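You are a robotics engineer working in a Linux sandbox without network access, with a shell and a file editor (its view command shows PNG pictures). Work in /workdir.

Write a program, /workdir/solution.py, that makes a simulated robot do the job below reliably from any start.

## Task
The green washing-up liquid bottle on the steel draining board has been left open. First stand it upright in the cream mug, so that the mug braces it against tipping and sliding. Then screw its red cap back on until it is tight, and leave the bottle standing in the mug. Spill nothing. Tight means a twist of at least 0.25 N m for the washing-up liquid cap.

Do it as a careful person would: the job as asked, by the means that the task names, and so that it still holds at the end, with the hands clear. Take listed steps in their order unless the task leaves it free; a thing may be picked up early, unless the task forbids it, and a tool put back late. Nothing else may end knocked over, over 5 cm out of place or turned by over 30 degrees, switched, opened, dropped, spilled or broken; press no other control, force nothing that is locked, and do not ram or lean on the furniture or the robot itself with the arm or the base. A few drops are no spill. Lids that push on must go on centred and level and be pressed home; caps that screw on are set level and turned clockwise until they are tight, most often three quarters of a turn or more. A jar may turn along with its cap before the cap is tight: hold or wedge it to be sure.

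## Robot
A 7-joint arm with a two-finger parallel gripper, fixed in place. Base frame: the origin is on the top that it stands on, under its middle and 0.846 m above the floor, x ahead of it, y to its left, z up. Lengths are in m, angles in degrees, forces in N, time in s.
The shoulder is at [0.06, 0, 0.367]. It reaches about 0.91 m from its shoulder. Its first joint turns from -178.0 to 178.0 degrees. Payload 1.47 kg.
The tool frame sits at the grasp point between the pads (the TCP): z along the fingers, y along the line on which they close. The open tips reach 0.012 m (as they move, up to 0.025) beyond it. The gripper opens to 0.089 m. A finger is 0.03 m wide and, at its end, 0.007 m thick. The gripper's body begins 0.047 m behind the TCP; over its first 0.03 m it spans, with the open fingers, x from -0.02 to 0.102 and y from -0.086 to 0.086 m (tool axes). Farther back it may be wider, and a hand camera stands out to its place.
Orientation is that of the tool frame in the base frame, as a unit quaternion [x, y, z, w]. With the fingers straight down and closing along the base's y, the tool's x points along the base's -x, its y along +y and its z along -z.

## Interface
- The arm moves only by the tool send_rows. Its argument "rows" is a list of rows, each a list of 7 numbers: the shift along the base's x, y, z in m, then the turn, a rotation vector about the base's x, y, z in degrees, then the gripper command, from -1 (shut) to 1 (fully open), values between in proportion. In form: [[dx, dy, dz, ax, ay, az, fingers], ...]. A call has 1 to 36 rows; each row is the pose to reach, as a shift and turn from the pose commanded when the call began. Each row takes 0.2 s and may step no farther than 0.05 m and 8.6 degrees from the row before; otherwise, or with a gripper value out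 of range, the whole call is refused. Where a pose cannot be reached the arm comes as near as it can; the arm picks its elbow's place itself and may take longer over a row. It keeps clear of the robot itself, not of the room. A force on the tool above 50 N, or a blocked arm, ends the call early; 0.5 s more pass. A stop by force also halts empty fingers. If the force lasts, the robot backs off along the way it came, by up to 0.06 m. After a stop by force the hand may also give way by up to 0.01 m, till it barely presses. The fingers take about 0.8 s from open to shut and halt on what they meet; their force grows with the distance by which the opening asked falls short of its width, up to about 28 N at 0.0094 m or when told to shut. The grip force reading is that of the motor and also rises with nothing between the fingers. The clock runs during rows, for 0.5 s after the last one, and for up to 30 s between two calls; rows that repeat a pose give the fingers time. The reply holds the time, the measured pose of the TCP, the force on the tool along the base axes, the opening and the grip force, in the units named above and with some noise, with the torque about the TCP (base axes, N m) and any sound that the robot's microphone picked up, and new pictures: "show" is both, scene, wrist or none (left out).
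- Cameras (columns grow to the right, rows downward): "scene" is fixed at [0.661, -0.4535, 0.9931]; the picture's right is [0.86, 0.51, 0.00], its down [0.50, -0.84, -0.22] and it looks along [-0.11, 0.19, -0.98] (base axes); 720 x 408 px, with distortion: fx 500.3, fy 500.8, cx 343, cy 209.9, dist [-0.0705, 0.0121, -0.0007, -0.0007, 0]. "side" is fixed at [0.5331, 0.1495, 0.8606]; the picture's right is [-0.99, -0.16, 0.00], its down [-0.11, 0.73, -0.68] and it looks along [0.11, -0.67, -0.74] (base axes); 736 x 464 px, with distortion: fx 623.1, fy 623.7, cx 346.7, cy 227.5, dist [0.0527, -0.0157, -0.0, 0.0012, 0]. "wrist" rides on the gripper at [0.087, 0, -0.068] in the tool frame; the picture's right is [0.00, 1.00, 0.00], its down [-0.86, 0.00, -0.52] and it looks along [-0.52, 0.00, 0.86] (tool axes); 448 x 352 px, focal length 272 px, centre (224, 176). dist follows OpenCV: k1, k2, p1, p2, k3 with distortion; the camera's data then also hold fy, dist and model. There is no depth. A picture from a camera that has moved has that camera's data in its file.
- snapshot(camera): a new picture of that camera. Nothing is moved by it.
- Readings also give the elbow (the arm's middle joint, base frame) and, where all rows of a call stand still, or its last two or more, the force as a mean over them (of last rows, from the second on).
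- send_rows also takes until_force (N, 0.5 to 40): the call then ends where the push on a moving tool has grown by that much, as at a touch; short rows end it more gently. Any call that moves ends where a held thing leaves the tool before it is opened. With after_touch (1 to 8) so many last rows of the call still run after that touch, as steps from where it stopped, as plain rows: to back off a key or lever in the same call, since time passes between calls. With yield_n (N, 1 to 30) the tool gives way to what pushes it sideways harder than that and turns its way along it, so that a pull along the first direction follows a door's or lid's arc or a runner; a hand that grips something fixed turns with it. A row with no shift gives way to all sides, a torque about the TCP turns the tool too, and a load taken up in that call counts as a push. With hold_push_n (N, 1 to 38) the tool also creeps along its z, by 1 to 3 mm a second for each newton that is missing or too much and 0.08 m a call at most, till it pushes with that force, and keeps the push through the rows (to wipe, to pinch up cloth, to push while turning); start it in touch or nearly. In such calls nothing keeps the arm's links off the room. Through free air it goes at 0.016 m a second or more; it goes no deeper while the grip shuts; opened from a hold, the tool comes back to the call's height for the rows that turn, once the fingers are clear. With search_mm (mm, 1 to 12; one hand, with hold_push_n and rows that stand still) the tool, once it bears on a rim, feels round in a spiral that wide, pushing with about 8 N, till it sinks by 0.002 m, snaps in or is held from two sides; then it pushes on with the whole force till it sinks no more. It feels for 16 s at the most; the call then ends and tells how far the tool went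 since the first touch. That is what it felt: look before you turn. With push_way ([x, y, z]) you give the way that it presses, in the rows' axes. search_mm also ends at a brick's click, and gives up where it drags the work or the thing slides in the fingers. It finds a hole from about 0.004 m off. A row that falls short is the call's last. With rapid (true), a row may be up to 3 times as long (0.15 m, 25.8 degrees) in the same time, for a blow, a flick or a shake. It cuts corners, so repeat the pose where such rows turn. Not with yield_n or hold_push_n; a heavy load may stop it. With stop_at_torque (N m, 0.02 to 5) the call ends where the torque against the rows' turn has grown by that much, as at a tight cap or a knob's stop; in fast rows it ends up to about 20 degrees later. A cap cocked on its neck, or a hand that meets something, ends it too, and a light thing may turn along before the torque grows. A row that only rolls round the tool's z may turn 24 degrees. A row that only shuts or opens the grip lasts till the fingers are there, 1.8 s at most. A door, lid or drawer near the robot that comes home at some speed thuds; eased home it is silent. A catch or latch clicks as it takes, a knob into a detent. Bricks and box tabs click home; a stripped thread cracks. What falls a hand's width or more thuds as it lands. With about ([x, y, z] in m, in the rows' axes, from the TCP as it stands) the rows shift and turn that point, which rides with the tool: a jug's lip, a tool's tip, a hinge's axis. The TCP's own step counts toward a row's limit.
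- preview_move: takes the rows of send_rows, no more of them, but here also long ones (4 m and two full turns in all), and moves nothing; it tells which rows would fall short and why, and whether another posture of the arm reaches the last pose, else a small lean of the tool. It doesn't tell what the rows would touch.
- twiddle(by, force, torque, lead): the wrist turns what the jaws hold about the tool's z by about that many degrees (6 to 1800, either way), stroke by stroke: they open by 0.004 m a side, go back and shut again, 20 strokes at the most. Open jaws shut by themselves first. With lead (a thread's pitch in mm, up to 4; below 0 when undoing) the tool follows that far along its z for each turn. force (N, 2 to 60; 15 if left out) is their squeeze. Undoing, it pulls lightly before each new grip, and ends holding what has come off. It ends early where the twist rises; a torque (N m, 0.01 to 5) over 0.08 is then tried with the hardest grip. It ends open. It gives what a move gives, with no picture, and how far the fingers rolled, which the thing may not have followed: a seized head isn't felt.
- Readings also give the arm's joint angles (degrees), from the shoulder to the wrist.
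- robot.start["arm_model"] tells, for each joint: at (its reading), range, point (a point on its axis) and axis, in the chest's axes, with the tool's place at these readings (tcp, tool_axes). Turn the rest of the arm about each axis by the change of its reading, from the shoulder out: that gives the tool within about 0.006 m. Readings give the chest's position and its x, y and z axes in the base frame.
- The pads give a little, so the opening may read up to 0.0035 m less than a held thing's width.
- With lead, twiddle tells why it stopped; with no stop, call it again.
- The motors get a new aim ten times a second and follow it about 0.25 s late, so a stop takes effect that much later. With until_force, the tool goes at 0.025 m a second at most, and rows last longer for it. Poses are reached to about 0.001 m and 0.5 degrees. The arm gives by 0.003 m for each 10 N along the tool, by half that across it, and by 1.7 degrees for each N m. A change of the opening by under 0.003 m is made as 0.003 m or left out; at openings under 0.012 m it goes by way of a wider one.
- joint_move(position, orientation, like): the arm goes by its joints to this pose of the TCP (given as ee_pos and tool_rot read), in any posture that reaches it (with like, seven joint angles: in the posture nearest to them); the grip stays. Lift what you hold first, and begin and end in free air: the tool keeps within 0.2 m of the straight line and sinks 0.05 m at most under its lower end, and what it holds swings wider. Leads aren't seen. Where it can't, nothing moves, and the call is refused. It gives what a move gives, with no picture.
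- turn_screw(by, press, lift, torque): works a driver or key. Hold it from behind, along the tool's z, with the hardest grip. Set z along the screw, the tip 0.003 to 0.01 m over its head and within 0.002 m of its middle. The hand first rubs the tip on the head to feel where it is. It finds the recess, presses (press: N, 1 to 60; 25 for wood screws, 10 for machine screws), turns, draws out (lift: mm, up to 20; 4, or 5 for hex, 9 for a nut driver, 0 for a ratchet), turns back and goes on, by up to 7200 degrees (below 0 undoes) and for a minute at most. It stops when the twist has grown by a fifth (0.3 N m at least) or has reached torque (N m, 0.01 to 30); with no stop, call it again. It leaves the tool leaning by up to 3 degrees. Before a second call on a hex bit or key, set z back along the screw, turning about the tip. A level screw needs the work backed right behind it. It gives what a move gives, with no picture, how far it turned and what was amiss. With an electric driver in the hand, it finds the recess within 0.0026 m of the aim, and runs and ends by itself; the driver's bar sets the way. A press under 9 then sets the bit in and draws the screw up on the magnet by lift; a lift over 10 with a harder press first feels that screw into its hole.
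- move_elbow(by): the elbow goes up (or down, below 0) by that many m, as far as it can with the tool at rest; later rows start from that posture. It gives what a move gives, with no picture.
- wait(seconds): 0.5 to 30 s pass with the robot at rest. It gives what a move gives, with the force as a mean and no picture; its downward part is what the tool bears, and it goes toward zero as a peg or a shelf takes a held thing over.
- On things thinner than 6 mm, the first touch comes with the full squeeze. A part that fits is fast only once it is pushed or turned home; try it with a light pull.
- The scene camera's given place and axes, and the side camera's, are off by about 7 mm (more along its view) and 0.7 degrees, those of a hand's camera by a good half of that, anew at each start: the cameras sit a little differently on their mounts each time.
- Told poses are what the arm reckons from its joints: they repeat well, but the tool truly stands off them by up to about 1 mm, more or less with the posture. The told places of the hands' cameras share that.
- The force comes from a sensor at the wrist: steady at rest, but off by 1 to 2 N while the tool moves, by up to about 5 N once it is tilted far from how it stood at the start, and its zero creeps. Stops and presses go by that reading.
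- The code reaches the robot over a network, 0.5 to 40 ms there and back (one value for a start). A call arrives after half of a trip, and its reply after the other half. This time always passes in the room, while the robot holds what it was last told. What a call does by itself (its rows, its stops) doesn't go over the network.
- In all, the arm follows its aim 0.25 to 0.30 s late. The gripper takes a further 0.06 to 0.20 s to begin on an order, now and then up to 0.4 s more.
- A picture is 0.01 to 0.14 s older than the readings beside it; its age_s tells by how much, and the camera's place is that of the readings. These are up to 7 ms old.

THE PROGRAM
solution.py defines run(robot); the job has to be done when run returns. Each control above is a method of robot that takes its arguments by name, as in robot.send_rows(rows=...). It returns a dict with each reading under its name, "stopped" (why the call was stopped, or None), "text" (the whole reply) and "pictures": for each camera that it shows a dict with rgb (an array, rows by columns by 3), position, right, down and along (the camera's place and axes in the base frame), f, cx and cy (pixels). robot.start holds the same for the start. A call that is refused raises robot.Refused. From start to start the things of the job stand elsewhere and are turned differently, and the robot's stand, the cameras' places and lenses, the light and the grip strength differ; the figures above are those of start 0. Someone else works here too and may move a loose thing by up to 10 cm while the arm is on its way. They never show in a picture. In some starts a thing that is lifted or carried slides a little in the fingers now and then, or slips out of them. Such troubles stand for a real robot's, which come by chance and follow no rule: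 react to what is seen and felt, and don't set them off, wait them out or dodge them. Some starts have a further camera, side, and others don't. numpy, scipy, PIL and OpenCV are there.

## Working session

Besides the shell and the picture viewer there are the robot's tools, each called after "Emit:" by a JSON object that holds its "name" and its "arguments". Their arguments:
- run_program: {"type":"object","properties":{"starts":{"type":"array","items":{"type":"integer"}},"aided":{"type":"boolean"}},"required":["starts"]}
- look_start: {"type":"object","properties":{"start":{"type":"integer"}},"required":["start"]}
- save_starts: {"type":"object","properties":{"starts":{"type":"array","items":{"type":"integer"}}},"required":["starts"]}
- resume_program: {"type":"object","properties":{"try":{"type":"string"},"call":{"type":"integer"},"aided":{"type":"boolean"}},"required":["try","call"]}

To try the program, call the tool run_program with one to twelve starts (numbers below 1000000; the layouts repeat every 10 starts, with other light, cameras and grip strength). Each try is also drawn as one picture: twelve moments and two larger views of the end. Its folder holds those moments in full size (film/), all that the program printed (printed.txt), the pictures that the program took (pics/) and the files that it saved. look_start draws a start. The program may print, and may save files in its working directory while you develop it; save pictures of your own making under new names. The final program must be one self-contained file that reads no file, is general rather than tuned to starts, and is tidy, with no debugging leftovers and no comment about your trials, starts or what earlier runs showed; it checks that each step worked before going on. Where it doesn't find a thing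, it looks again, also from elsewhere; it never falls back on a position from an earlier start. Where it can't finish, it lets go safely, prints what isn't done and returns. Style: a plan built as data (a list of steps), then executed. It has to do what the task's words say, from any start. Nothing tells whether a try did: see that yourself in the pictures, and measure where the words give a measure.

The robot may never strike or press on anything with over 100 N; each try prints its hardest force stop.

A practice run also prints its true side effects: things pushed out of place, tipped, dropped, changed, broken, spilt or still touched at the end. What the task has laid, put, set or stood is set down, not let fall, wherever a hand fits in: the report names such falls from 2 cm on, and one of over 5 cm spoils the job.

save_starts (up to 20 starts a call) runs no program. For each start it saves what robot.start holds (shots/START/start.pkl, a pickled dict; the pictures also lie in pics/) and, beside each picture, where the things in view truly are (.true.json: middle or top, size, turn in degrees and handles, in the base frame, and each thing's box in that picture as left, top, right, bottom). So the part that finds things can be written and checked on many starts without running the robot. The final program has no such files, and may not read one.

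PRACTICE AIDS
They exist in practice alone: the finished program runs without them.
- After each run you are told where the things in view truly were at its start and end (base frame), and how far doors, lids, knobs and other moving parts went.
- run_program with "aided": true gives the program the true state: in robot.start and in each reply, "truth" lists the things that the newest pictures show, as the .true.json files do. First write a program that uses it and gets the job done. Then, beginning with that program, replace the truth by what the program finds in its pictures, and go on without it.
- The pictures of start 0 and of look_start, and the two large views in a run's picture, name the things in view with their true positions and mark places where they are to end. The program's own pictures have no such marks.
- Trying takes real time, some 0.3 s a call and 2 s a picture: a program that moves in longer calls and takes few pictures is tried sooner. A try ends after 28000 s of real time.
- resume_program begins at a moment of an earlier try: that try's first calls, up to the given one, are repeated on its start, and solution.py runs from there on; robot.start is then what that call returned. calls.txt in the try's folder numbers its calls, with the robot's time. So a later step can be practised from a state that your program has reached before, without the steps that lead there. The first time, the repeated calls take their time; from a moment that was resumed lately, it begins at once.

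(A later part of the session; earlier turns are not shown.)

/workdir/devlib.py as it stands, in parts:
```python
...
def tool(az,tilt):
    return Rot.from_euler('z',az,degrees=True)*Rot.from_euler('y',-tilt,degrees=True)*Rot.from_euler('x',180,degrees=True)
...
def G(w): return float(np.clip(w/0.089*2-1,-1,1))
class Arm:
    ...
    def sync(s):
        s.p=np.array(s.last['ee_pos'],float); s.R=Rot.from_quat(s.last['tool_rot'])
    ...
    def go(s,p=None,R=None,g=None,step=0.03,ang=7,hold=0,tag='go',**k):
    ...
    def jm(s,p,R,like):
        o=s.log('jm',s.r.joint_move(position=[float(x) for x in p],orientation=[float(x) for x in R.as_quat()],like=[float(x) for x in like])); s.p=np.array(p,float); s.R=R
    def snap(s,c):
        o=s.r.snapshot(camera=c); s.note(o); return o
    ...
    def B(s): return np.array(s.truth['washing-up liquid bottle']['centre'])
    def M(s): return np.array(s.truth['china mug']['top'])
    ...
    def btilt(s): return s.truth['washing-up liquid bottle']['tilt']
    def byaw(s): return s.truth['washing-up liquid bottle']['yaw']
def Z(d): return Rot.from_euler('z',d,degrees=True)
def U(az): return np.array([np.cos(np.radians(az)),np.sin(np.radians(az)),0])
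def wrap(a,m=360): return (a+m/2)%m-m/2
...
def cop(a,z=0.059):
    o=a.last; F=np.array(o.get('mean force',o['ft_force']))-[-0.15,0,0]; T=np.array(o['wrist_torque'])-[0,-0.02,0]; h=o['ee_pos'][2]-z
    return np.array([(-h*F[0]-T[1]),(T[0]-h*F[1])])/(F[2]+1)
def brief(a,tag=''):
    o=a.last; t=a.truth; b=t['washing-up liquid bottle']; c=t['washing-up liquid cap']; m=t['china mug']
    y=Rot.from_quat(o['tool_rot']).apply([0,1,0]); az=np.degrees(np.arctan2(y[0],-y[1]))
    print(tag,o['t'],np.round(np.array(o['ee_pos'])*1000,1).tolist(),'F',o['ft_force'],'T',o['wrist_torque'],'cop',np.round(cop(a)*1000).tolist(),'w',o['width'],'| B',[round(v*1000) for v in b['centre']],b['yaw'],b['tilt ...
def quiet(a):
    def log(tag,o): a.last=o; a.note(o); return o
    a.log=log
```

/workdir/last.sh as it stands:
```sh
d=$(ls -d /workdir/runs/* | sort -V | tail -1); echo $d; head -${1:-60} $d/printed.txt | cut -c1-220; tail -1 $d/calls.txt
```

```bash
cd /workdir; cat > e8.py <<'E'
def run(robot):
    a=Arm(robot); quiet(a)
    F=28; e=0.022
    a.go(a.p+[-0.0015,0.0005,0],hold=12,hold_push_n=F,show='wrist'); brief(a)
    def err(): return np.r_[cop(a),0]+e*U(a.byaw())
    for i in range(4):
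        a.go(a.p-err()*0.1,hold=1,show='wrist'); brief(a,'c')
    for i in range(20):
        a.go(a.p-err()*0.1,R=Z(-6)*a.R,ang=3,hold_push_n=F,stop_at_torque=0.4,show='wrist'); brief(a)
        if a.btilt()>9: return
E
cat devlib.py e8.py > solution.py
```

```text
(no output)
```

Emit:
{"name": "resume_program", "arguments": {"try": "runs/005_start0", "call": 30, "aided": true}}

```text
start 0: the program ran to its end; ended at 89 s after 25 calls; force stops 0; side effects: dish soap/cap is still touched; picture: runs/009_start0/film.png
truly, at the start (base frame, m): washing-up liquid bottle middle [0.733, -0.46, 0.143], turned -173.0 degrees; china mug top [0.7, -0.247, 0.059], turned -152.0 degrees; mug middle [0.684, -0.256, 0.099], turned -152.0 degrees; washing-up liquid cap middle [0.594, -0.368, 0.06], turned 135.0 degrees
truly, at the end (base frame, m): washing-up liquid bottle middle [0.717, -0.246, 0.15], turned 98.0 degrees; china mug top [0.708, -0.246, 0.059], turned -173.0 degrees; washing-up liquid cap middle [0.716, -0.248, 0.238], turned -20.0 degrees; mug middle [0.69, -0.248, 0.099], turned -173.0 degrees; cold tap spout middle [1.16, -0.192, 0.273], turned to 0.0 degrees (shut 0.0, open 60.0)
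truly, parts that move: cold tap spout turns from 0 (shut) to 60 (open) degrees: 0 at the start, 0 to 0 on the way, 0 at the end
 0.25, 0.06] cop [15.0, -5.0] w 0.0296 | B [705, -247, 150] 162.0 1 c-b -108.0 g-c -170 M [700, -248, 59] -152.0 
 73.1 [708.3, -245.5, 256.2] F [-3.9, 1.2, 27.2] T [0.08, 0.23, 0.03] cop [17.0, -6.0] w 0.0296 | B [706, -246, 150] 156.0 1 c-b -108.0 g-c -170 M [700, -248, 59] -152.0 
 74.3 [708.8, -245.7, 256.1] F [-3.6, 1.8, 28.1] T [0.1, 0.24, 0.06] cop [14.0, -9.0] w 0.0301 | B [707, -245, 150] 151.0 1 c-b -108.0 g-c -171 M [700, -248, 59] -152.0 
 75.5 [709.1, -245.6, 256.1] F [-3.5, 1.9, 26.9] T [0.11, 0.23, 0.08] cop [15.0, -9.0] w 0.0296 | B [707, -245, 151] 147.0 2 c-b -110.0 g-c -171 M [700, -247, 59] -152.0 
 76.7 [709.6, -245.7, 255.9] F [-3.4, 2.6, 27.3] T [0.14, 0.29, 0.08] cop [12.0, -13.0] w 0.0301 | B [708, -244, 151] 142.0 2 c-b -111.0 g-c -171 M [700, -247, 59] -152.0 
 77.7 [710.3, -245.0, 255.7] F [-2.8, 2.7, 27.4] T [0.14, 0.26, 0.07] cop [8.0, -14.0] w 0.0296 | B [709, -243, 151] 136.0 2 c-b -110.0 g-c -171 M [700, -247, 59] -152.0 
 78.9 [710.7, -245.5, 255.0] F [-3.0, 2.4, 27.3] T [0.2, 0.31, 0.18] cop [8.0, -10.0] w 0.0301 | B [709, -243, 151] 135.0 2 c-b -113.0 g-c -174 M [700, -247, 59] -152.0 
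 80.2 [711.0, -246.1, 253.6] F [-2.5, 2.3, 26.2] T [0.2, 0.21, 0.14] cop [8.0, -9.0] w 0.0296 | B [709, -243, 151] 134.0 2 c-b -114.0 g-c -178 M [700, -247, 59] -152.0 
 81.4 [712.0, -245.7, 253.4] F [-3.0, 2.7, 27.2] T [0.21, 0.3, 0.2] cop [8.0, -11.0] w 0.0296 | B [710, -243, 151] 130.0 2 c-b -115.0 g-c -178 M [701, -247, 59] -155.0 
 82.6 [712.9, -246.0, 253.1] F [-2.3, 3.3, 27.5] T [0.28, 0.2, 0.19] cop [7.0, -13.0] w 0.0296 | B [711, -243, 151] 125.0 2 c-b -116.0 g-c -178 M [702, -246, 59] -158.0 
 83.8 [714.2, -246.7, 253.1] F [-2.1, 3.5, 27.0] T [0.24, 0.12, 0.2] cop [9.0, -16.0] w 0.0296 | B [713, -244, 151] 120.0 2 c-b -117.0 g-c -178 M [704, -246, 59] -161.0 
 85.0 [714.6, -246.6, 252.9] F [-1.4, 3.4, 27.0] T [0.27, 0.15, 0.16] cop [3.0, -14.0] w 0.0296 | B [714, -244, 150] 114.0 2 c-b -116.0 g-c -179 M [705, -246, 59] -164.0 
 86.2 [714.8, -247.2, 252.6] F [-1.1, 3.4, 26.7] T [0.29, 0.06, 0.2] cop [4.0, -13.0] w 0.0296 | B [715, -245, 150] 109.0 2 c-b -117.0 g-c -179 M [705, -246, 59] -165.0 
 87.3 [715.8, -247.6, 252.5] F [-0.8, 3.8, 28.0] T [0.32, 0.09, 0.26] cop [1.0, -14.0] w 0.0291 | B [716, -245, 150] 103.0 2 c-b -117.0 g-c -179 M [707, -246, 59] -169.0 
 88.5 [717.2, -248.2, 252.6] F [0.1, 3.9, 26.5] T [0.22, -0.04, 0.23] cop [-1.0, -19.0] w 0.0291 | B [717, -246, 150] 98.0 1 c-b -118.0 g-c -179 M [708, -246, 59] -173.0
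```

```bash
cd /workdir; ./last.sh 11
```

```text
/workdir/runs/009_start0
 61.2 [702.3, -248.7, 256.7] F [-4.0, 1.4, 28.3] T [0.02, 0.28, -0.02] cop [12.0, -7.0] w 0.0296 | B [702, -249, 150] 167.0 0 c-b -77.0 g-c -170 M [700, -247, 59] -152.0 
c 62.2 [703.2, -248.4, 256.8] F [-4.3, 1.3, 28.5] T [-0.01, 0.3, -0.03] cop [17.0, -9.0] w 0.0296 | B [703, -249, 150] 167.0 1 c-b -77.0 g-c -170 M [700, -247, 59] -152.0 
c 63.2 [703.3, -248.5, 256.8] F [-4.1, 1.3, 28.4] T [-0.03, 0.29, -0.03] cop [16.0, -10.0] w 0.0296 | B [703, -249, 150] 167.0 1 c-b -77.0 g-c -170 M [700, -248, 59] -152.0 
c 64.2 [703.7, -248.0, 256.7] F [-4.1, 0.7, 28.2] T [-0.08, 0.31, -0.02] cop [15.0, -7.0] w 0.0296 | B [703, -249, 150] 167.0 1 c-b -77.0 g-c -170 M [700, -248, 59] -152.0 
c 65.2 [703.9, -247.8, 256.8] F [-4.2, 0.6, 28.2] T [-0.13, 0.29, -0.03] cop [17.0, -9.0] w 0.0296 | B [703, -249, 150] 167.0 1 c-b -77.0 g-c -170 M [700, -248, 59] -152.0 
 66.5 [705.1, -247.4, 256.5] F [-3.3, 0.8, 27.6] T [-0.1, 0.16, 0.02] cop [15.0, -9.0] w 0.0296 | B [704, -249, 150] 167.0 1 c-b -83.0 g-c -170 M [700, -248, 59] -152.0 
 67.5 [705.8, -246.3, 256.4] F [-3.9, 0.6, 27.9] T [-0.06, 0.26, 0.0] cop [16.0, -6.0] w 0.0296 | B [704, -248, 150] 166.0 1 c-b -88.0 g-c -170 M [700, -248, 59] -152.0 
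 68.7 [705.6, -246.5, 256.3] F [-3.8, 1.2, 27.9] T [0.03, 0.21, 0.02] cop [17.0, -7.0] w 0.0296 | B [704, -248, 150] 166.0 1 c-b -94.0 g-c -170 M [700, -248, 59] -152.0 
 69.7 [706.3, -246.6, 256.4] F [-3.9, 0.8, 28.2] T [-0.04, 0.25, 0.0] cop [16.0, -7.0] w 0.0296 | B [704, -248, 150] 166.0 1 c-b -100.0 g-c -170 M [700, -248, 59] -152.0 
 70.9 [707.0, -246.4, 256.2] F [-3.9, 0.9, 28.4] T [0.02, 0.28, 0.03] cop [15.0, -5.0] w 0.0296 | B [705, -248, 150] 165.0 1 c-b -105.0 g-c -170 M [700, -248, 59] -152.0 
 72.1 [707.3, -246.0, 256.1] F [-3.7, 1.2, 28.6] T [0.08, 0.25, 0.06] cop [15.0, -5.0] w 0.0296 | B [705, -247, 150] 162.0 1 c-b -108.0 g-c -170 M [700, -248, 59] -152.0 
55 88.5 s send_rows
```

```bash
cd /workdir; cat >> devlib.py <<'E'
def brief2(a,u,tag=''):
    o=a.last; t=a.truth; b=t['washing-up liquid bottle']; c=t['washing-up liquid cap']; m=t['china mug']
    R=Rot.from_quat(o['tool_rot']); v=np.cross([0,0,1],u); A=np.array([u,v,[0,0,1]])
    y=R.apply([0,1,0]); az=np.degrees(np.arctan2(y[0],-y[1]))
    p=np.array(o['ee_pos'])-[*m['top'][:2],0]
    print(tag,'p',np.round(A@p*1000,1).tolist(),'F',np.round(A@o['ft_force'],1).tolist(),'Ttool',np.round(R.inv().apply(o['wrist_torque']),2).tolist(),'cop',np.round((A@(p+np.r_[cop(a,0.052),0]))[:2]*1000).tolist(),'w',o['width'],'| B',np.round((A@(a.B()-a.M()))[:2]*1000).tolist(),b['yaw'],b['tilt'],'c-b',wrap(c['yaw']-b['yaw']),'g-c %.0f'%wrap(az-c['yaw']),'M',[round(v*1000) for v in m['top']],m['yaw'],(o['stopped'] or '')[8:40])
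E
cat > e9.py <<'E'
def run(robot):
    a=Arm(robot); quiet(a); a.snap('wrist')
    F=22; e=0.018; L=19
    a.go(hold=10,hold_push_n=1,show='wrist'); brief(a)
    a.go(a.p+[0,0,0.008],step=0.004,hold=1,show='wrist'); brief(a); a.sync()
    u=U(a.byaw()+90); v=np.cross([0,0,1],u); M=a.M()
    a.go(a.p+np.r_[(M-a.B())[:2],0])
    piv=np.array([M[0],M[1],0.108]); 
    for i in range(3):
        Q=Rot.from_rotvec(v*L/3,degrees=True)
        a.go(piv+Q.apply(a.p-piv),Q*a.R,step=0.008,ang=3,show='wrist'); brief2(a,u,'lean')
    way=[float(x) for x in -u*0.14+[0,0,-1]]
    for f in (6,14,F):
        a.go(hold=8,hold_push_n=f,push_way=way,show='wrist'); brief2(a,u,'push')
        for i in range(2):
            err=(np.r_[cop(a,0.052),0]+a.last['ee_pos']-a.M())@u-e
            a.go(a.p-u*np.clip(err*f/250,-0.002,0.002),hold=1,show='wrist'); brief2(a,u,'c')
    a.snap('side')
    for i in range(12):
        a.go(R=a.R*Z(3),ang=1.5,stop_at_torque=0.4,show='wrist'); brief2(a,u)
        if a.btilt()>26: return
E
cat devlib.py e9.py > solution.py; sed -n 40,43p runs/007_start0/calls.txt; head -3 runs/007_start0/calls.txt
```

```text
40 70.9 s send_rows
41 71.9 s send_rows
42 73.1 s send_rows
43 74.2 s send_rows
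1 3.9 s joint_move
2 7.0 s send_rows
3 8.6 s send_rows
```

Emit:
{"name": "resume_program", "arguments": {"try": "runs/007_start0", "call": 41, "aided": true}}

```text
start 0: the program ran to its end; ended at 108 s after 29 calls; force stops 0; side effects: dish soap/cap is still touched; picture: runs/010_start0/film.png
truly, at the start (base frame, m): washing-up liquid bottle middle [0.733, -0.46, 0.143], turned -173.0 degrees; china mug top [0.7, -0.247, 0.059], turned -152.0 degrees; mug middle [0.684, -0.256, 0.099], turned -152.0 degrees; washing-up liquid cap middle [0.594, -0.368, 0.06], turned 135.0 degrees
truly, at the end (base frame, m): washing-up liquid bottle middle [0.708, -0.265, 0.151], turned 132.0 degrees; washing-up liquid cap middle [0.69, -0.293, 0.232], turned 18.0 degrees; mug middle [0.699, -0.247, 0.102], turned 179.0 degrees
152.0 
push p [51.5, 0.8, 250.1] F [4.0, -2.1, 20.3] Ttool [-0.32, -0.06, 0.0] cop [15.0, 9.0] w 0.0296 | B [18.0, 0.0] 163.0 19 c-b -109.0 g-c -168 M [700, -247, 59] -152.0 
c p [51.5, 0.8, 250.1] F [3.9, -2.2, 20.1] Ttool [-0.31, -0.06, 0.0] cop [11.0, 5.0] w 0.0296 | B [18.0, 0.0] 163.0 19 c-b -109.0 g-c -168 M [700, -247, 59] -152.0 
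c p [51.6, 0.8, 250.1] F [2.4, -2.7, 20.2] Ttool [-0.29, -0.06, 0.01] cop [25.0, 11.0] w 0.0296 | B [18.0, 0.0] 163.0 19 c-b -109.0 g-c -168 M [700, -247, 59] -152.0 
 p [53.1, -0.2, 250.1] F [1.8, -3.2, 19.9] Ttool [-0.08, -0.0, -0.07] cop [36.0, 26.0] w 0.0296 | B [18.0, -1.0] 161.0 20 c-b -110.0 g-c -168 M [702, -246, 59] -154.0 
 p [53.0, 0.1, 250.1] F [1.5, -2.9, 19.3] Ttool [0.09, -0.12, -0.11] cop [34.0, 33.0] w 0.0296 | B [18.0, 0.0] 158.0 20 c-b -110.0 g-c -168 M [703, -246, 59] -157.0 
 p [54.0, 0.7, 249.9] F [1.8, -2.2, 19.2] Ttool [0.09, -0.14, -0.1] cop [32.0, 27.0] w 0.0296 | B [18.0, 1.0] 156.0 20 c-b -111.0 g-c -168 M [703, -246, 59] -157.0 
 p [53.6, 0.7, 249.8] F [2.0, -1.7, 19.4] Ttool [0.17, -0.11, -0.11] cop [33.0, 26.0] w 0.0296 | B [17.0, 2.0] 153.0 20 c-b -111.0 g-c -168 M [703, -246, 59] -157.0 
 p [53.0, 1.3, 250.1] F [1.8, -1.3, 19.1] Ttool [0.18, -0.08, -0.11] cop [36.0, 23.0] w 0.0296 | B [17.0, 3.0] 151.0 21 c-b -111.0 g-c -168 M [703, -246, 59] -157.0 
 p [53.0, 1.9, 250.0] F [1.6, -1.8, 18.8] Ttool [0.17, -0.17, -0.11] cop [34.0, 30.0] w 0.0296 | B [17.0, 4.0] 148.0 21 c-b -112.0 g-c -167 M [703, -246, 59] -157.0 
 p [53.5, 1.7, 249.9] F [1.7, -0.5, 18.6] Ttool [0.22, -0.25, -0.15] cop [31.0, 22.0] w 0.0296 | B [17.0, 5.0] 146.0 21 c-b -113.0 g-c -167 M [703, -246, 59] -157.0 
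 p [53.5, 1.5, 250.0] F [2.3, -1.3, 18.5] Ttool [0.26, -0.16, -0.15] cop [31.0, 29.0] w 0.0296 | B [17.0, 6.0] 143.0 21 c-b -113.0 g-c -167 M [703, -246, 59] -157.0 
 p [53.5, 1.3, 249.9] F [2.0, -1.4, 18.5] Ttool [0.24, -0.27, -0.13] cop [30.0, 32.0] w 0.0296 | B [17.0, 7.0] 140.0 21 c-b -113.0 g-c -167 M [703, -246, 59] -157.0 
 p [54.0, 1.7, 249.8] F [2.2, -1.3, 19.0] Ttool [0.3, -0.24, -0.16] cop [33.0, 33.0] w 0.0296 | B [16.0, 8.0] 138.0 22 c-b -113.0 g-c -168 M [703, -246, 59] -157.0 
 p [54.3, 1.4, 249.6] F [2.4, -0.9, 18.3] Ttool [0.27, -0.22, -0.14] cop [31.0, 28.0] w 0.0296 | B [17.0, 9.0] 135.0 22 c-b -114.0 g-c -167 M [703, -246, 59] -157.0 
 p [54.2, 1.6, 249.5] F [2.5, -0.9, 18.9] Ttool [0.31, -0.23, -0.13] cop [33.0, 28.0] w 0.0296 | B [17.0, 10.0] 132.0 22 c-b -114.0 g-c -167 M [703, -246, 59] -157.0
```

```bash
cd /workdir; ./last.sh 14
```

```text
/workdir/runs/010_start0
 74.7 [700.5, -246.3, 256.8] F [-0.1, 0.0, 0.4] T [-0.03, -0.03, -0.01] cop [-12.0, 19.0] w 0.0296 | B [700, -247, 150] 163.0 0 c-b -108.0 g-c -170 M [700, -247, 59] -152.0 
solution.py:63: RuntimeWarning: divide by zero encountered in divide
  return np.array([(-h*F[0]-T[1]),(T[0]-h*F[1])])/(F[2]+1)
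 76.1 [700.3, -246.1, 264.2] F [-0.2, 0.1, -1.0] T [-0.02, -0.02, -0.01] cop [inf, -inf] w 0.0296 | B [700, -246, 158] 163.0 0 c-b -108.0 g-c -170 M [700, -247, 59] -152.0 
solution.py:76: RuntimeWarning: invalid value encountered in matmul
  print(tag,'p',np.round(A@p*1000,1).tolist(),'F',np.round(A@o['ft_force'],1).tolist(),'Ttool',np.round(R.inv().apply(o['wrist_torque']),2).tolist(),'cop',np.round((A@(p+np.r_[cop(a,0.052),0]))[:2]*1000).tolist(),'w',o['
lean p [17.2, -0.2, 262.9] F [0.3, -0.2, -1.0] Ttool [0.02, -0.01, 0.01] cop [-inf, nan] w 0.0296 | B [5.0, -0.0] 163.0 7 c-b -108.0 g-c -170 M [700, -247, 59] -152.0 
lean p [34.0, 0.4, 261.0] F [-0.0, -0.3, -1.0] Ttool [0.04, 0.03, 0.0] cop [nan, inf] w 0.0296 | B [11.0, -1.0] 163.0 13 c-b -108.0 g-c -170 M [700, -247, 59] -152.0 
lean p [50.8, 0.6, 255.9] F [0.5, 0.4, -0.5] Ttool [0.11, 0.11, -0.01] cop [128.0, -62.0] w 0.0296 | B [17.0, -0.0] 163.0 19 c-b -109.0 g-c -169 M [700, -247, 59] -152.0 
push p [50.2, 0.6, 251.0] F [2.3, -0.8, 4.9] Ttool [-0.01, 0.16, 0.01] cop [4.0, 8.0] w 0.0296 | B [17.0, -0.0] 163.0 19 c-b -109.0 g-c -168 M [700, -247, 59] -152.0 
c p [50.1, 0.6, 251.0] F [2.2, -0.8, 5.0] Ttool [-0.01, 0.17, 0.01] cop [7.0, 13.0] w 0.0296 | B [17.0, -0.0] 163.0 19 c-b -109.0 g-c -168 M [700, -247, 59] -152.0 
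c p [51.0, 0.7, 250.6] F [1.7, -1.0, 4.8] Ttool [-0.03, 0.09, 0.01] cop [12.0, 17.0] w 0.0296 | B [17.0, -0.0] 163.0 19 c-b -109.0 g-c -168 M [700, -247, 59] -152.0 
push p [51.3, 0.4, 250.4] F [3.3, -1.4, 12.1] Ttool [-0.18, 0.0, 0.01] cop [-1.0, 6.0] w 0.0296 | B [17.0, -0.0] 163.0 19 c-b -109.0 g-c -168 M [700, -247, 59] -152.0 
c p [51.3, 0.4, 250.4] F [3.3, -1.4, 12.1] Ttool [-0.17, 0.01, 0.02] cop [2.0, 6.0] w 0.0296 | B [17.0, -0.0] 163.0 19 c-b -109.0 g-c -168 M [700, -247, 59] -152.0 
70 107.7 s send_rows
```

```bash
cd /workdir; sed -i 's|/(F\[2\]+1)$|/max(F[2]+1,1)|' devlib.py
cat > e10.py <<'E'
def run(robot):
    a=Arm(robot); quiet(a); a.snap('wrist')
    a.go(hold=10,hold_push_n=1,show='wrist'); brief(a)
    a.go(g=G(0.045),hold=3,show='wrist'); brief(a,'open')
    a.go(a.p+[0,0,0.025],step=0.01); a.sync()
    C=a.C()
    a.go([C[0],C[1],0.28],tool(100,0),g=G(0.019),hold=1,show='wrist'); brief(a,'over')
    a.go(a.p+[0,0,-0.02],step=0.002,until_force=3,show='wrist'); brief(a,'touch')
    F=38
    a.go(a.p+[-0.003,0.001,0],step=0.0004,hold=8,hold_push_n=F,show='wrist'); brief(a)
    for i in range(2):
        a.go(a.p-np.r_[cop(a),0]*0.12,hold=1,show='wrist'); brief(a,'c')
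    for i in range(8):
        a.go(a.p-np.r_[cop(a),0]*0.1,R=Z(-5)*a.R,ang=2.5,hold_push_n=F,stop_at_torque=0.4,show='wrist'); brief(a)
        if a.btilt()>5: return
E
cat devlib.py e10.py > solution.py
```

```text
(no output)
```

Emit:
{"name": "resume_program", "arguments": {"try": "runs/007_start0", "call": 41, "aided": true}}

```text
start 0: the program ran to its end; ended at 97 s after 17 calls; force stops 0; side effects: dish soap/cap is still touched; picture: runs/011_start0/film.png
truly, at the start (base frame, m): washing-up liquid bottle middle [0.733, -0.46, 0.143], turned -173.0 degrees; china mug top [0.7, -0.247, 0.059], turned -152.0 degrees; mug middle [0.684, -0.256, 0.099], turned -152.0 degrees; washing-up liquid cap middle [0.594, -0.368, 0.06], turned 135.0 degrees
truly, at the end (base frame, m): washing-up liquid bottle middle [0.699, -0.247, 0.15], turned 162.0 degrees; china mug top [0.7, -0.248, 0.059], turned -152.0 degrees; washing-up liquid cap middle [0.698, -0.247, 0.237], turned 52.0 degrees; mug middle [0.684, -0.256, 0.099], turned -152.0 degrees
-0.01] cop [-12.0, 19.0] w 0.0296 | B [700, -247, 150] 163.0 0 c-b -108.0 g-c -170 M [700, -247, 59] -152.0 
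open 76.5 [700.5, -246.3, 256.8] F [-0.2, 0.1, 0.0] T [-0.03, -0.02, -0.01] cop [-4.0, -31.0] w 0.0445 | B [700, -246, 150] 163.0 0 c-b -108.0 g-c -170 M [700, -247, 59] -152.0 
over 81.7 [699.9, -245.5, 279.9] F [-0.1, 0.2, 0.1] T [-0.03, 0.0, -0.01] cop [-28.0, -67.0] w 0.0184 | B [700, -246, 150] 163.0 0 c-b -108.0 g-c 87 M [700, -247, 59] -152.0 
touch 83.8 [699.6, -246.1, 270.8] F [-0.3, 0.0, 0.6] T [0.0, -0.02, -0.01] cop [20.0, 0.0] w 0.0184 | B [700, -246, 150] 163.0 0 c-b -108.0 g-c 87 M [700, -247, 59] -152.0 in row 8: the force on the tool 
 88.2 [698.4, -246.8, 268.7] F [0.2, 2.4, 37.8] T [0.26, 0.06, 0.01] cop [-1.0, -6.0] w 0.0243 | B [699, -248, 150] 163.0 1 c-b -108.0 g-c 87 M [700, -247, 59] -152.0 
c 89.7 [698.6, -246.1, 269.7] F [0.5, 2.1, 37.4] T [0.28, 0.08, 0.0] cop [-6.0, -4.0] w 0.016 | B [699, -247, 150] 163.0 1 c-b -108.0 g-c 86 M [700, -248, 59] -152.0 
c 90.7 [698.8, -246.0, 269.7] F [0.3, 2.0, 37.1] T [0.29, 0.11, -0.01] cop [-6.0, -3.0] w 0.016 | B [699, -247, 150] 163.0 0 c-b -108.0 g-c 86 M [700, -248, 59] -152.0 
 91.7 [699.1, -245.9, 269.8] F [0.3, 1.9, 37.2] T [0.25, 0.09, 0.06] cop [-5.0, -4.0] w 0.016 | B [699, -247, 150] 162.0 0 c-b -109.0 g-c 86 M [700, -248, 59] -152.0 
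 92.5 [698.5, -245.5, 269.7] F [1.1, 1.5, 37.0] T [0.23, 0.03, 0.01] cop [-8.0, -2.0] w 0.016 | B [699, -247, 150] 162.0 1 c-b -109.0 g-c 86 M [700, -248, 59] -152.0 
 93.3 [698.6, -245.1, 269.7] F [1.3, 1.2, 38.2] T [0.23, 0.04, 0.01] cop [-9.0, -1.0] w 0.016 | B [699, -247, 150] 162.0 0 c-b -109.0 g-c 86 M [700, -248, 59] -152.0 
 94.1 [698.5, -245.1, 269.7] F [1.2, 1.1, 38.1] T [0.24, 0.03, 0.0] cop [-9.0, 0.0] w 0.016 | B [699, -247, 150] 162.0 0 c-b -109.0 g-c 86 M [700, -248, 59] -152.0 
 94.9 [698.5, -245.1, 269.7] F [1.1, 1.2, 38.1] T [0.23, 0.03, 0.0] cop [-8.0, -1.0] w 0.016 | B [699, -247, 150] 162.0 0 c-b -109.0 g-c 86 M [700, -248, 59] -152.0 
 95.7 [698.5, -245.2, 269.7] F [1.2, 1.1, 38.2] T [0.23, 0.06, 0.0] cop [-9.0, -0.0] w 0.016 | B [699, -247, 150] 162.0 0 c-b -109.0 g-c 86 M [700, -248, 59] -152.0 
 96.5 [698.5, -245.2, 269.7] F [1.1, 1.1, 38.2] T [0.25, 0.05, 0.0] cop [-9.0, 0.0] w 0.016 | B [699, -247, 150] 162.0 0 c-b -109.0 g-c 86 M [700, -248, 59] -152.0 
 97.3 [698.3, -245.3, 269.6] F [1.2, 1.3, 38.5] T [0.22, 0.05, 0.0] cop [-9.0, -1.0] w 0.016 | B [699, -247, 150] 162.0 0 c-b -110.0 g-c 87 M [700, -248, 59] -152.0
```

```bash
cd /workdir; cat > e11.py <<'E'
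def run(robot):
    a=Arm(robot); quiet(a); a.snap('wrist'); a.g=G(0.019); print(robot.start['text'])
    a.go(R=Z(-5)*a.R,ang=2.5,hold_push_n=38,stop_at_torque=0.4,show='wrist'); print(a.last['text'])
    for i in range(6):
        a.go(R=Z(-6)*a.R,ang=2,stop_at_torque=0.4,show='wrist'); brief(a); print(a.last['joint angles'])
    a.snap('side')
E
cat devlib.py e11.py > solution.py
```

```text
(no output)
```

Emit:
{"name": "resume_program", "arguments": {"try": "runs/011_start0", "call": 51, "aided": true}}

```text
start 0: the program ran to its end; ended at 99 s after 9 calls; force stops 0; side effects: dish soap/cap is still touched; picture: runs/012_start0/film.png
truly, at the start (base frame, m): washing-up liquid bottle middle [0.733, -0.46, 0.143], turned -173.0 degrees; china mug top [0.7, -0.247, 0.059], turned -152.0 degrees; mug middle [0.684, -0.256, 0.099], turned -152.0 degrees; washing-up liquid cap middle [0.594, -0.368, 0.06], turned 135.0 degrees
truly, at the end (base frame, m): washing-up liquid bottle middle [0.698, -0.248, 0.15], turned 161.0 degrees; china mug top [0.7, -0.248, 0.059], turned -152.0 degrees; washing-up liquid cap middle [0.698, -0.247, 0.237], turned 52.0 degrees; mug middle [0.684, -0.256, 0.099], turned -152.0 degrees
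t: 91.7
ee_pos: [0.6991, -0.2459, 0.2696]
tool_rot: [0.348, 0.938, 0.0, 0.013]
ft_force: [0.3, 1.9, 37.2]
wrist_torque: [0.25, 0.09, 0.06]
width: 0.016
grip_force: 4.0
joint angles: [8.2, 79.8, -100.1, 52.2, 88.6, 102.9, 175.7]
elbow: [0.351, -0.01, 0.428]
out of reach, approached as far as the arm can: row 2 (row 2: joint 7 at its end (1 is at the shoulder); short by 0.0 m and 2.0 degrees)
joints allow a turn about the tool's z of: [0.0, -350.0]
chest position: [-0.0004, 0.0002, 0.3671]
chest axes: [[1.0, 0.0, 0.0009], [0.0, 1.0, -0.0003], [-0.0009, 0.0003, 1.0]]
t: 92.6
ee_pos: [0.6987, -0.2455, 0.2696]
tool_rot: [0.351, 0.936, 0.001, 0.015]
ft_force: [0.6, 1.6, 37.0]
wrist_torque: [0.25, 0.09, -0.04]
width: 0.016
grip_force: 3.1
joint angles: [8.9, 79.9, -100.1, 53.3, 88.6, 102.6, 175.7]
elbow: [0.3509, -0.0071, 0.4279]
out of reach, approached as far as the arm can: row 1 (row 1: joint 7 at its end (1 is at the shoulder); short by 0.0 m and 2.0 degrees)
joints allow a turn about the tool's z of: [0.0, -350.0]
chest position: [-0.0004, 0.0002, 0.3671]
chest axes: [[1.0, 0.0, 0.0008], [0.0, 1.0, -0.0003], [-0.0008, 0.0003, 1.0]]
 93.6 [698.7, -245.7, 269.6] F [0.8, 1.8, 37.0] T [0.22, 0.1, 0.0] cop [-8.0, -4.0] w 0.016 | B [699, -247, 150] 162.0 0 c-b -110.0 g-c 87 M [700, -248, 59] -152.0 
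[8.8, 79.9, -100.1, 53.1, 88.5, 102.6, 175.8]
 94.6 [698.3, -245.5, 269.8] F [1.1, 1.5, 38.1] T [0.23, 0.03, -0.01] cop [-8.0, -2.0] w 0.016 | B [699, -247, 150] 162.0 1 c-b -110.0 g-c 87 M [700, -248, 59] -152.0 
[9.2, 80.0, -100.2, 53.8, 88.5, 102.5, 175.6]
 95.6 [698.3, -245.6, 269.8] F [1.2, 1.6, 38.2] T [0.22, 0.04, -0.01] cop [-9.0, -3.0] w 0.016 | B [699, -247, 150] 162.0 1 c-b -110.0 g-c 87 M [700, -248, 59] -152.0 
[9.2, 80.0, -100.2, 53.8, 88.5, 102.5, 175.6]
 96.5 [698.0, -246.0, 269.8] F [0.9, 1.7, 38.2] T [0.32, 0.06, 0.02] cop [-8.0, -1.0] w 0.016 | B [699, -248, 150] 161.0 0 c-b -109.0 g-c 86 M [700, -248, 59] -152.0 
[9.5, 80.0, -100.1, 54.5, 88.6, 102.3, 175.6]
 97.5 [697.3, -245.9, 269.7] F [1.4, 1.6, 38.1] T [0.3, 0.01, 0.01] cop [-9.0, -1.0] w 0.016 | B [698, -247, 150] 161.0 1 c-b -109.0 g-c 86 M [700, -248, 59] -152.0 
[9.8, 80.0, -100.1, 55.0, 88.6, 102.2, 175.5]
 98.5 [697.2, -246.0, 269.7] F [1.4, 1.6, 38.1] T [0.3, 0.03, 0.0] cop [-10.0, -1.0] w 0.016 | B [698, -248, 150] 161.0 1 c-b -109.0 g-c 86 M [700, -248, 59] -152.0 
[9.8, 80.0, -100.1, 55.0, 88.6, 102.2, 175.5]
```

```bash
cd /workdir; cat > e10.py <<'E'
def run(robot):
    a=Arm(robot); quiet(a); a.snap('wrist')
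    a.go(hold=10,hold_push_n=1,show='wrist')
    a.go(g=G(0.045),hold=3,show='wrist')
    a.go(a.p+[0,0,0.025],step=0.01); a.sync()
    C=a.C()
    a.go([C[0],C[1],0.28],tool(-20,0),g=-1,hold=1)
    a.go([C[0],C[1],0.28],tool(60,0),g=-1,hold=1,show='wrist')
    a.go(a.p+[0,0,-0.02],step=0.002,until_force=3,show='wrist'); brief(a,'touch')
    F=38
    a.go(a.p+[-0.003,0.001,0],step=0.0004,hold=8,hold_push_n=F,show='wrist'); brief(a)
    for i in range(2):
        a.go(a.p-np.r_[cop(a),0]*0.12,hold=1,show='wrist'); brief(a,'c')
    for i in range(6):
        a.go(a.p-np.r_[cop(a),0]*0.1,R=Z(-5)*a.R,ang=2.5,hold_push_n=F,stop_at_torque=0.4,show='wrist'); brief(a)
        if a.btilt()>5: return
    a.go(a.p+[0,0,-0.007],step=0.002,show='wrist'); brief(a,'more')
    for i in range(4):
        a.go(a.p-np.r_[cop(a),0]*0.1,R=Z(-5)*a.R,ang=2.5,stop_at_torque=0.4,show='wrist'); brief(a)
        if a.btilt()>5: return
E
cat devlib.py e10.py > solution.py
```

```text
(no output)
```

Emit:
{"name": "resume_program", "arguments": {"try": "runs/007_start0", "call": 41, "aided": true}}

```text
start 0: the program ran to its end; ended at 106 s after 21 calls; force stops 0; side effects: dish soap/cap is still touched; picture: runs/013_start0/film.png
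truly, at the start (base frame, m): washing-up liquid bottle middle [0.733, -0.46, 0.143], turned -173.0 degrees; china mug top [0.7, -0.247, 0.059], turned -152.0 degrees; mug middle [0.684, -0.256, 0.099], turned -152.0 degrees; washing-up liquid cap middle [0.594, -0.368, 0.06], turned 135.0 degrees
truly, at the end (base frame, m): washing-up liquid bottle middle [0.7, -0.246, 0.15], turned 150.0 degrees; china mug top [0.7, -0.247, 0.059], turned -152.0 degrees; washing-up liquid cap middle [0.7, -0.246, 0.237], turned 34.0 degrees; mug middle [0.684, -0.256, 0.099], turned -152.0 degrees
] cop [33.0, -33.0] w 0.0 | B [700, -246, 150] 163.0 0 c-b -108.0 g-c 5 M [700, -247, 59] -152.0 in row 9: the force on the tool 
 90.5 [703.9, -248.2, 269.8] F [-3.5, 1.3, 37.2] T [-0.08, 0.07, -0.01] cop [16.0, -8.0] w 0.0 | B [702, -247, 150] 163.0 1 c-b -108.0 g-c 5 M [700, -247, 59] -152.0 
c 91.5 [702.2, -246.8, 269.9] F [-3.2, 1.2, 37.0] T [-0.08, 0.09, -0.01] cop [14.0, -9.0] w 0.0 | B [701, -247, 150] 163.0 1 c-b -108.0 g-c 5 M [700, -247, 59] -152.0 
c 92.5 [700.9, -246.4, 269.6] F [-2.1, 0.3, 37.0] T [-0.06, 0.06, 0.0] cop [9.0, -3.0] w 0.0 | B [701, -247, 150] 163.0 0 c-b -108.0 g-c 5 M [700, -247, 59] -152.0 
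 93.7 [700.4, -246.5, 269.6] F [-1.1, 0.2, 38.0] T [-0.14, 0.09, 0.12] cop [2.0, -5.0] w 0.0 | B [701, -247, 150] 162.0 0 c-b -112.0 g-c 5 M [700, -247, 59] -152.0 
 94.9 [700.4, -245.4, 269.6] F [-0.8, -0.6, 37.3] T [-0.18, 0.09, 0.18] cop [1.0, -1.0] w 0.0 | B [701, -246, 150] 160.0 0 c-b -115.0 g-c 5 M [700, -247, 59] -152.0 
 96.0 [700.4, -245.9, 269.6] F [-0.7, -0.9, 38.6] T [-0.17, 0.08, 0.14] cop [0.0, 0.0] w 0.0 | B [701, -246, 150] 159.0 0 c-b -116.0 g-c 2 M [700, -247, 59] -152.0 
 97.2 [700.5, -246.5, 269.5] F [-0.3, -0.7, 38.6] T [-0.2, 0.12, 0.17] cop [-3.0, -1.0] w 0.0 | B [700, -246, 150] 157.0 0 c-b -117.0 g-c 0 M [700, -247, 59] -152.0 
 98.2 [700.2, -246.5, 269.6] F [0.1, -1.5, 38.2] T [-0.24, 0.13, 0.2] cop [-5.0, 2.0] w 0.0 | B [700, -246, 150] 154.0 0 c-b -116.0 g-c -3 M [700, -247, 59] -152.0 
 99.7 [701.2, -247.2, 270.3] F [0.1, -0.3, 2.8] T [-0.04, 0.02, 0.0] cop [-24.0, 6.0] w 0.0 | B [700, -246, 150] 152.0 0 c-b -116.0 g-c -6 M [700, -247, 59] -152.0 in row 2: the arm was blocked; t
more 101.1 [702.4, -248.0, 270.3] F [-1.7, 0.2, 9.0] T [-0.09, 0.09, 0.0] cop [22.0, -13.0] w 0.0 | B [701, -247, 150] 152.0 0 c-b -116.0 g-c -6 M [700, -247, 59] -152.0 
 102.3 [700.6, -247.4, 270.1] F [0.2, -1.0, 8.9] T [-0.06, 0.06, 0.02] cop [-16.0, 15.0] w 0.0 | B [700, -246, 150] 152.0 0 c-b -116.0 g-c -11 M [700, -247, 59] -152.0 
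 103.3 [701.9, -249.1, 270.3] F [-0.4, -0.7, 9.0] T [-0.09, 0.1, 0.02] cop [-7.0, 6.0] w 0.0 | B [700, -246, 150] 151.0 0 c-b -116.0 g-c -14 M [700, -247, 59] -152.0 
 104.5 [702.6, -249.6, 270.3] F [-0.6, -0.9, 8.3] T [-0.06, 0.08, 0.02] cop [-1.0, 14.0] w 0.0 | B [700, -246, 150] 151.0 0 c-b -116.0 g-c -20 M [700, -247, 59] -152.0 
 105.5 [702.4, -250.4, 270.3] F [-0.2, -0.9, 8.9] T [-0.07, 0.09, 0.02] cop [-10.0, 12.0] w 0.0 | B [700, -246, 150] 150.0 0 c-b -116.0 g-c -23 M [700, -247, 59] -152.0
```

```bash
cd /workdir; cat > e12.py <<'E'
def run(robot):
    a=Arm(robot); quiet(a); a.snap('wrist'); brief(a)
    a.go(R=Z(-72)*a.R,ang=24.01,show='wrist'); brief(a,'fast')
    a.go(hold=10,hold_push_n=1,show='wrist')
    a.go(g=G(0.045),hold=3,show='wrist'); 
    a.go(a.p+[0,0,0.025],step=0.01); a.sync()
    a.go(R=Z(140)*a.R,ang=20); a.go(R=Z(140)*a.R,ang=20,show='wrist'); brief(a,'back'); print(a.last['joint angles'])
    C=a.C()
    a.go([C[0],C[1],0.253],step=0.01); a.go(g=-1,hold=2,show='wrist'); brief(a,'grip')
    a.go(a.p+[-0.003,0.001,0],step=0.0004,hold=4,hold_push_n=24,show='wrist'); brief(a)
    for i in range(2):
        a.go(a.p-np.r_[cop(a),0]*0.1,hold=1,show='wrist'); brief(a,'c')
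    a.go(R=Z(-20)*a.R,ang=2,show='wrist'); brief(a,'slow')
    a.go(R=Z(-72)*a.R,ang=24.01,show='wrist'); brief(a,'fast')
    try: a.go(R=Z(-140)*a.R,ang=71,rapid=True,show='wrist'); brief(a,'rapid')
    except robot.Refused as e: print(e)
E
cat devlib.py e12.py > solution.py
```

```text
(no output)
```

Emit:
{"name": "resume_program", "arguments": {"try": "runs/007_start0", "call": 41, "aided": true}}

```text
start 0: the program ran to its end; ended at 95 s after 15 calls; force stops 0; side effects: dish soap/cap is still touched; picture: runs/014_start0/film.png
truly, at the start (base frame, m): washing-up liquid bottle middle [0.733, -0.46, 0.143], turned -173.0 degrees; china mug top [0.7, -0.247, 0.059], turned -152.0 degrees; mug middle [0.684, -0.256, 0.099], turned -152.0 degrees; washing-up liquid cap middle [0.594, -0.368, 0.06], turned 135.0 degrees
truly, at the end (base frame, m): washing-up liquid bottle middle [0.7, -0.248, 0.15], turned 2.0 degrees; china mug top [0.7, -0.247, 0.059], turned -152.0 degrees; washing-up liquid cap middle [0.7, -0.248, 0.237], turned -108.0 degrees; mug middle [0.684, -0.256, 0.099], turned -152.0 degrees
 71.9 [702.3, -247.8, 256.5] F [-2.0, -0.3, 18.5] T [-0.1, 0.24, 0.09] cop [5.0, -2.0] w 0.0296 | B [702, -249, 150] 163.0 0 c-b -108.0 g-c -170 M [700, -247, 59] -152.0 
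fast 73.1 [701.6, -247.3, 256.5] F [-0.8, -0.2, 17.0] T [-0.02, 0.16, 0.08] cop [-3.0, 1.0] w 0.0296 | B [701, -248, 150] 91.0 0 c-b -108.0 g-c -170 M [700, -247, 59] -152.0 
back 83.3 [700.4, -245.5, 281.0] F [0.0, 0.0, 0.4] T [0.0, 0.01, 0.0] cop [-45.0, 0.0] w 0.0445 | B [699, -246, 150] 91.0 0 c-b -108.0 g-c 110 M [700, -247, 59] -152.0 
[-24.0, 49.9, 6.4, 51.1, -5.3, 78.9, -111.7]
grip 86.2 [699.3, -246.2, 252.8] F [-0.3, 0.1, 0.1] T [-0.02, -0.02, -0.01] cop [8.0, -33.0] w 0.0291 | B [699, -246, 150] 91.0 0 c-b -108.0 g-c 110 M [700, -247, 59] -152.0 
 89.2 [700.4, -246.5, 252.4] F [-2.1, 1.2, 23.2] T [0.11, 0.19, -0.01] cop [8.0, -5.0] w 0.0296 | B [700, -246, 150] 91.0 0 c-b -108.0 g-c 110 M [700, -247, 59] -152.0 
c 90.2 [700.3, -246.3, 252.4] F [-2.0, 0.7, 24.2] T [0.09, 0.19, 0.0] cop [6.0, -2.0] w 0.0296 | B [700, -246, 150] 91.0 0 c-b -108.0 g-c 110 M [700, -247, 59] -152.0 
c 91.2 [699.9, -246.4, 252.5] F [-1.3, 0.9, 24.2] T [0.08, 0.13, 0.0] cop [3.0, -4.0] w 0.0296 | B [700, -246, 150] 91.0 0 c-b -108.0 g-c 110 M [700, -247, 59] -152.0 
slow 93.8 [699.6, -246.8, 252.4] F [-0.9, -0.1, 23.4] T [-0.11, 0.18, 0.1] cop [-2.0, -4.0] w 0.0296 | B [700, -247, 150] 74.0 0 c-b -110.0 g-c 109 M [700, -247, 59] -152.0 
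fast 95.1 [699.1, -247.4, 251.9] F [-1.3, -0.4, 22.8] T [-0.1, 0.17, 0.15] cop [1.0, -1.0] w 0.0291 | B [700, -248, 150] 2.0 0 c-b -110.0 g-c 109 M [700, -247, 59] -152.0 
row 1 steps farther than a row can; nothing moved
```

```bash
cd /workdir; cat > e13.py <<'E'
def run(robot):
    a=Arm(robot); quiet(a); M=a.M(); B=a.B()
    def pr(t): o=a.last; m=a.truth['china mug']; print(t,o['ee_pos'],o.get('mean force',o['ft_force']),o['wrist_torque'],o['width'],m['top'],m['yaw'],o['stopped'])
    a.jm([0.48,-0.2,0.36],tool(-25,20),[-25,0,0,120,0,40,0])
    a.go([M[0],M[1],0.22],tool(28,0),hold=4); pr('free')
    a.go([M[0],M[1],0.135],step=0.01); a.go(g=-1,hold=3); pr('grip')
    a.go(a.p+[0,0,0.015],hold=5,show='wrist'); pr('lift')
    a.go(a.p+[0,0,-0.015],step=0.004); a.go(hold=12,hold_push_n=20,show='wrist'); pr('push')
    for i in range(4): a.go(R=Z(-5)*a.R,ang=2,show='wrist'); pr('twist')
    for i in range(6): a.go(a.p+0.003*U(70),step=0.001,show='wrist'); pr('slide')
    a.go(a.p-0.008*U(70),hold=10,hold_push_n=1); a.go(g=1,hold=3); a.go(a.p+[0,0,0.17]); a.sync()
    u=U(7)
    a.go(np.array([B[0],B[1],0.30])-0.1*u,tool(7,80),g=G(0.07),show='wrist')
    for z in [0.225,0.205,0.19,0.175,0.165,0.155,0.145,0.135,0.12,0.105,0.09]:
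        a.go(np.array([B[0],B[1],z])-0.012*u,tool(7,80),g=G(0.06),step=0.015)
        a.go(g=-1,hold=2,show='wrist'); print(z,a.last['ee_pos'],a.last['width'],a.last['ft_force'],a.B(),a.byaw(),a.btilt())
        a.go(g=G(0.06),hold=1)
E
cat devlib.py e13.py > solution.py
```

```text
(no output)
```

Emit:
{"name": "run_program", "arguments": {"starts": [0], "aided": true}}

```text
start 0: the program ran to its end; ended at 86 s after 54 calls; force stops 1, the hardest at 50 N; side effects: none; picture: runs/015_start0/film.png
truly, at the start (base frame, m): washing-up liquid bottle middle [0.733, -0.46, 0.143], turned -173.0 degrees; china mug top [0.7, -0.247, 0.059], turned -152.0 degrees; mug middle [0.684, -0.256, 0.099], turned -152.0 degrees; washing-up liquid cap middle [0.594, -0.368, 0.06], turned 135.0 degrees
truly, at the end (base frame, m): washing-up liquid bottle middle [0.735, -0.458, 0.143], turned -171.0 degrees; china mug top [0.703, -0.238, 0.059], turned -172.0 degrees; washing-up liquid cap middle [0.594, -0.368, 0.06], turned 135.0 degrees; mug middle [0.685, -0.24, 0.099], turned -172.0 degrees; narrow sink cloth middle [0.746, -0.718, 0.14], its own corners [[0.778, -0.741, 0.082], [0.734, -0.691, 0.08], [0.714, -0.698, 0.086], [0.761, -0.743, 0.08]], 13% lying open
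truly, parts that move: pedal bin lid turns from 0 (shut) to 75 (open) degrees: -0 at the start, -0 to -0 on the way, -0 at the end
 -0.03] [0.01, -0.03, 0.0] 0.0888 [0.7, -0.247, 0.059] -152.0 None
grip [0.7003, -0.2473, 0.1355] [-0.11, -0.21, 0.14] [-0.05, -0.01, 0.03] 0.0771 [0.7, -0.247, 0.059] -152.0 None
lift [0.6995, -0.2469, 0.1498] [-0.17, 0.01, -3.02] [0.02, -0.06, -0.01] 0.0771 [0.699, -0.247, 0.073] -152.0 None
push [0.7036, -0.2482, 0.1344] [-4.34, 1.44, 14.44] [0.27, 0.1, 0.02] 0.0771 [0.703, -0.248, 0.059] -152.0 None
twist [0.7048, -0.2479, 0.1338] [-2.4, 1.3, 14.1] [0.06, -0.18, 0.04] 0.0771 [0.704, -0.248, 0.059] -157.0 None
twist [0.7043, -0.2484, 0.1333] [2.1, -0.3, 12.1] [-0.13, 0.19, 0.08] 0.0771 [0.704, -0.249, 0.059] -162.0 None
twist [0.7041, -0.2486, 0.1329] [-0.6, 0.7, 13.1] [-0.29, -0.13, 0.03] 0.0771 [0.703, -0.249, 0.059] -166.0 None
twist [0.7046, -0.2485, 0.1324] [-0.3, 0.6, 12.8] [0.1, -0.03, 0.05] 0.0771 [0.704, -0.248, 0.059] -171.0 None
slide [0.7046, -0.2484, 0.1324] [1.2, -3.5, 11.3] [0.13, 0.04, 0.02] 0.0771 [0.704, -0.248, 0.059] -172.0 None
slide [0.7046, -0.2481, 0.1325] [-1.9, -4.5, 12.5] [0.13, 0.01, 0.03] 0.0771 [0.704, -0.248, 0.059] -172.0 None
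slide [0.7056, -0.2457, 0.1327] [-2.1, -4.4, 12.7] [0.11, 0.01, 0.03] 0.0771 [0.705, -0.246, 0.059] -172.0 None
slide [0.7068, -0.2418, 0.1325] [-1.5, -4.0, 12.9] [0.15, 0.01, 0.03] 0.0771 [0.706, -0.242, 0.059] -172.0 None
slide [0.7073, -0.2408, 0.1326] [-2.0, -5.0, 12.3] [0.03, 0.03, 0.02] 0.0771 [0.706, -0.241, 0.059] -172.0 None
slide [0.7086, -0.2369, 0.1324] [-3.2, -4.0, 13.2] [0.1, -0.05, 0.04] 0.0771 [0.708, -0.237, 0.059] -172.0 None
0.225 [0.7212, -0.4607, 0.2243] 0.0208 [-1.4, -0.4, 0.6] [ 0.733 -0.459  0.143] -173.0 0
0.205 [0.7213, -0.4612, 0.2045] 0.0301 [-1.5, -0.8, 0.7] [ 0.733 -0.46   0.143] -173.0 0
0.19 [0.7212, -0.4614, 0.1893] 0.0365 [-1.5, -0.5, 1.0] [ 0.733 -0.46   0.143] -173.0 0
0.175 [0.7216, -0.4612, 0.175] 0.0381 [-1.4, -0.6, 0.9] [ 0.733 -0.459  0.143] -173.0 1
0.165 [0.7215, -0.4614, 0.1639] 0.0381 [-1.6, -0.3, 0.7] [ 0.733 -0.459  0.143] -173.0 0
0.155 [0.7207, -0.4611, 0.1544] 0.0381 [-1.3, -0.4, 0.7] [ 0.733 -0.459  0.143] -173.0 1
0.145 [0.7207, -0.4614, 0.1444] 0.0381 [-1.4, -0.3, 0.8] [ 0.733 -0.46   0.143] -173.0 0
0.135 [0.7214, -0.4608, 0.1342] 0.0232 [-1.3, -0.5, 0.6] [ 0.736 -0.458  0.152] -172.0 2
0.12 [0.7214, -0.4611, 0.1192] 0.0184 [-1.3, -0.4, 0.7] [ 0.736 -0.459  0.144] -172.0 0
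0.105 [0.7234, -0.4643, 0.116] 0.0173 [-0.7, -0.6, 12.8] [ 0.735 -0.462  0.143] -172.0 0
0.09 [0.7217, -0.4595, 0.0919] 0.0355 [-1.7, 0.0, 1.7] [ 0.735 -0.457  0.143] -171.0 1
```

```bash
cd /workdir; cat > e14.py <<'E'
def run(robot):
    a=Arm(robot); quiet(a); a.snap('wrist'); brief(a)
    for X in (0.22,0.18,0.15,0.13,0.11,0.09,0.07):
        a.go(R=Z(1.0)*a.R,ang=1,hold=1); t0=a.last['wrist_torque'][2]
        a.go(R=Z(-10)*a.R,ang=2,stop_at_torque=X,show='wrist'); brief(a,f'{t0}+{X}')
E
cat devlib.py e14.py > solution.py
```

```text
(no output)
```

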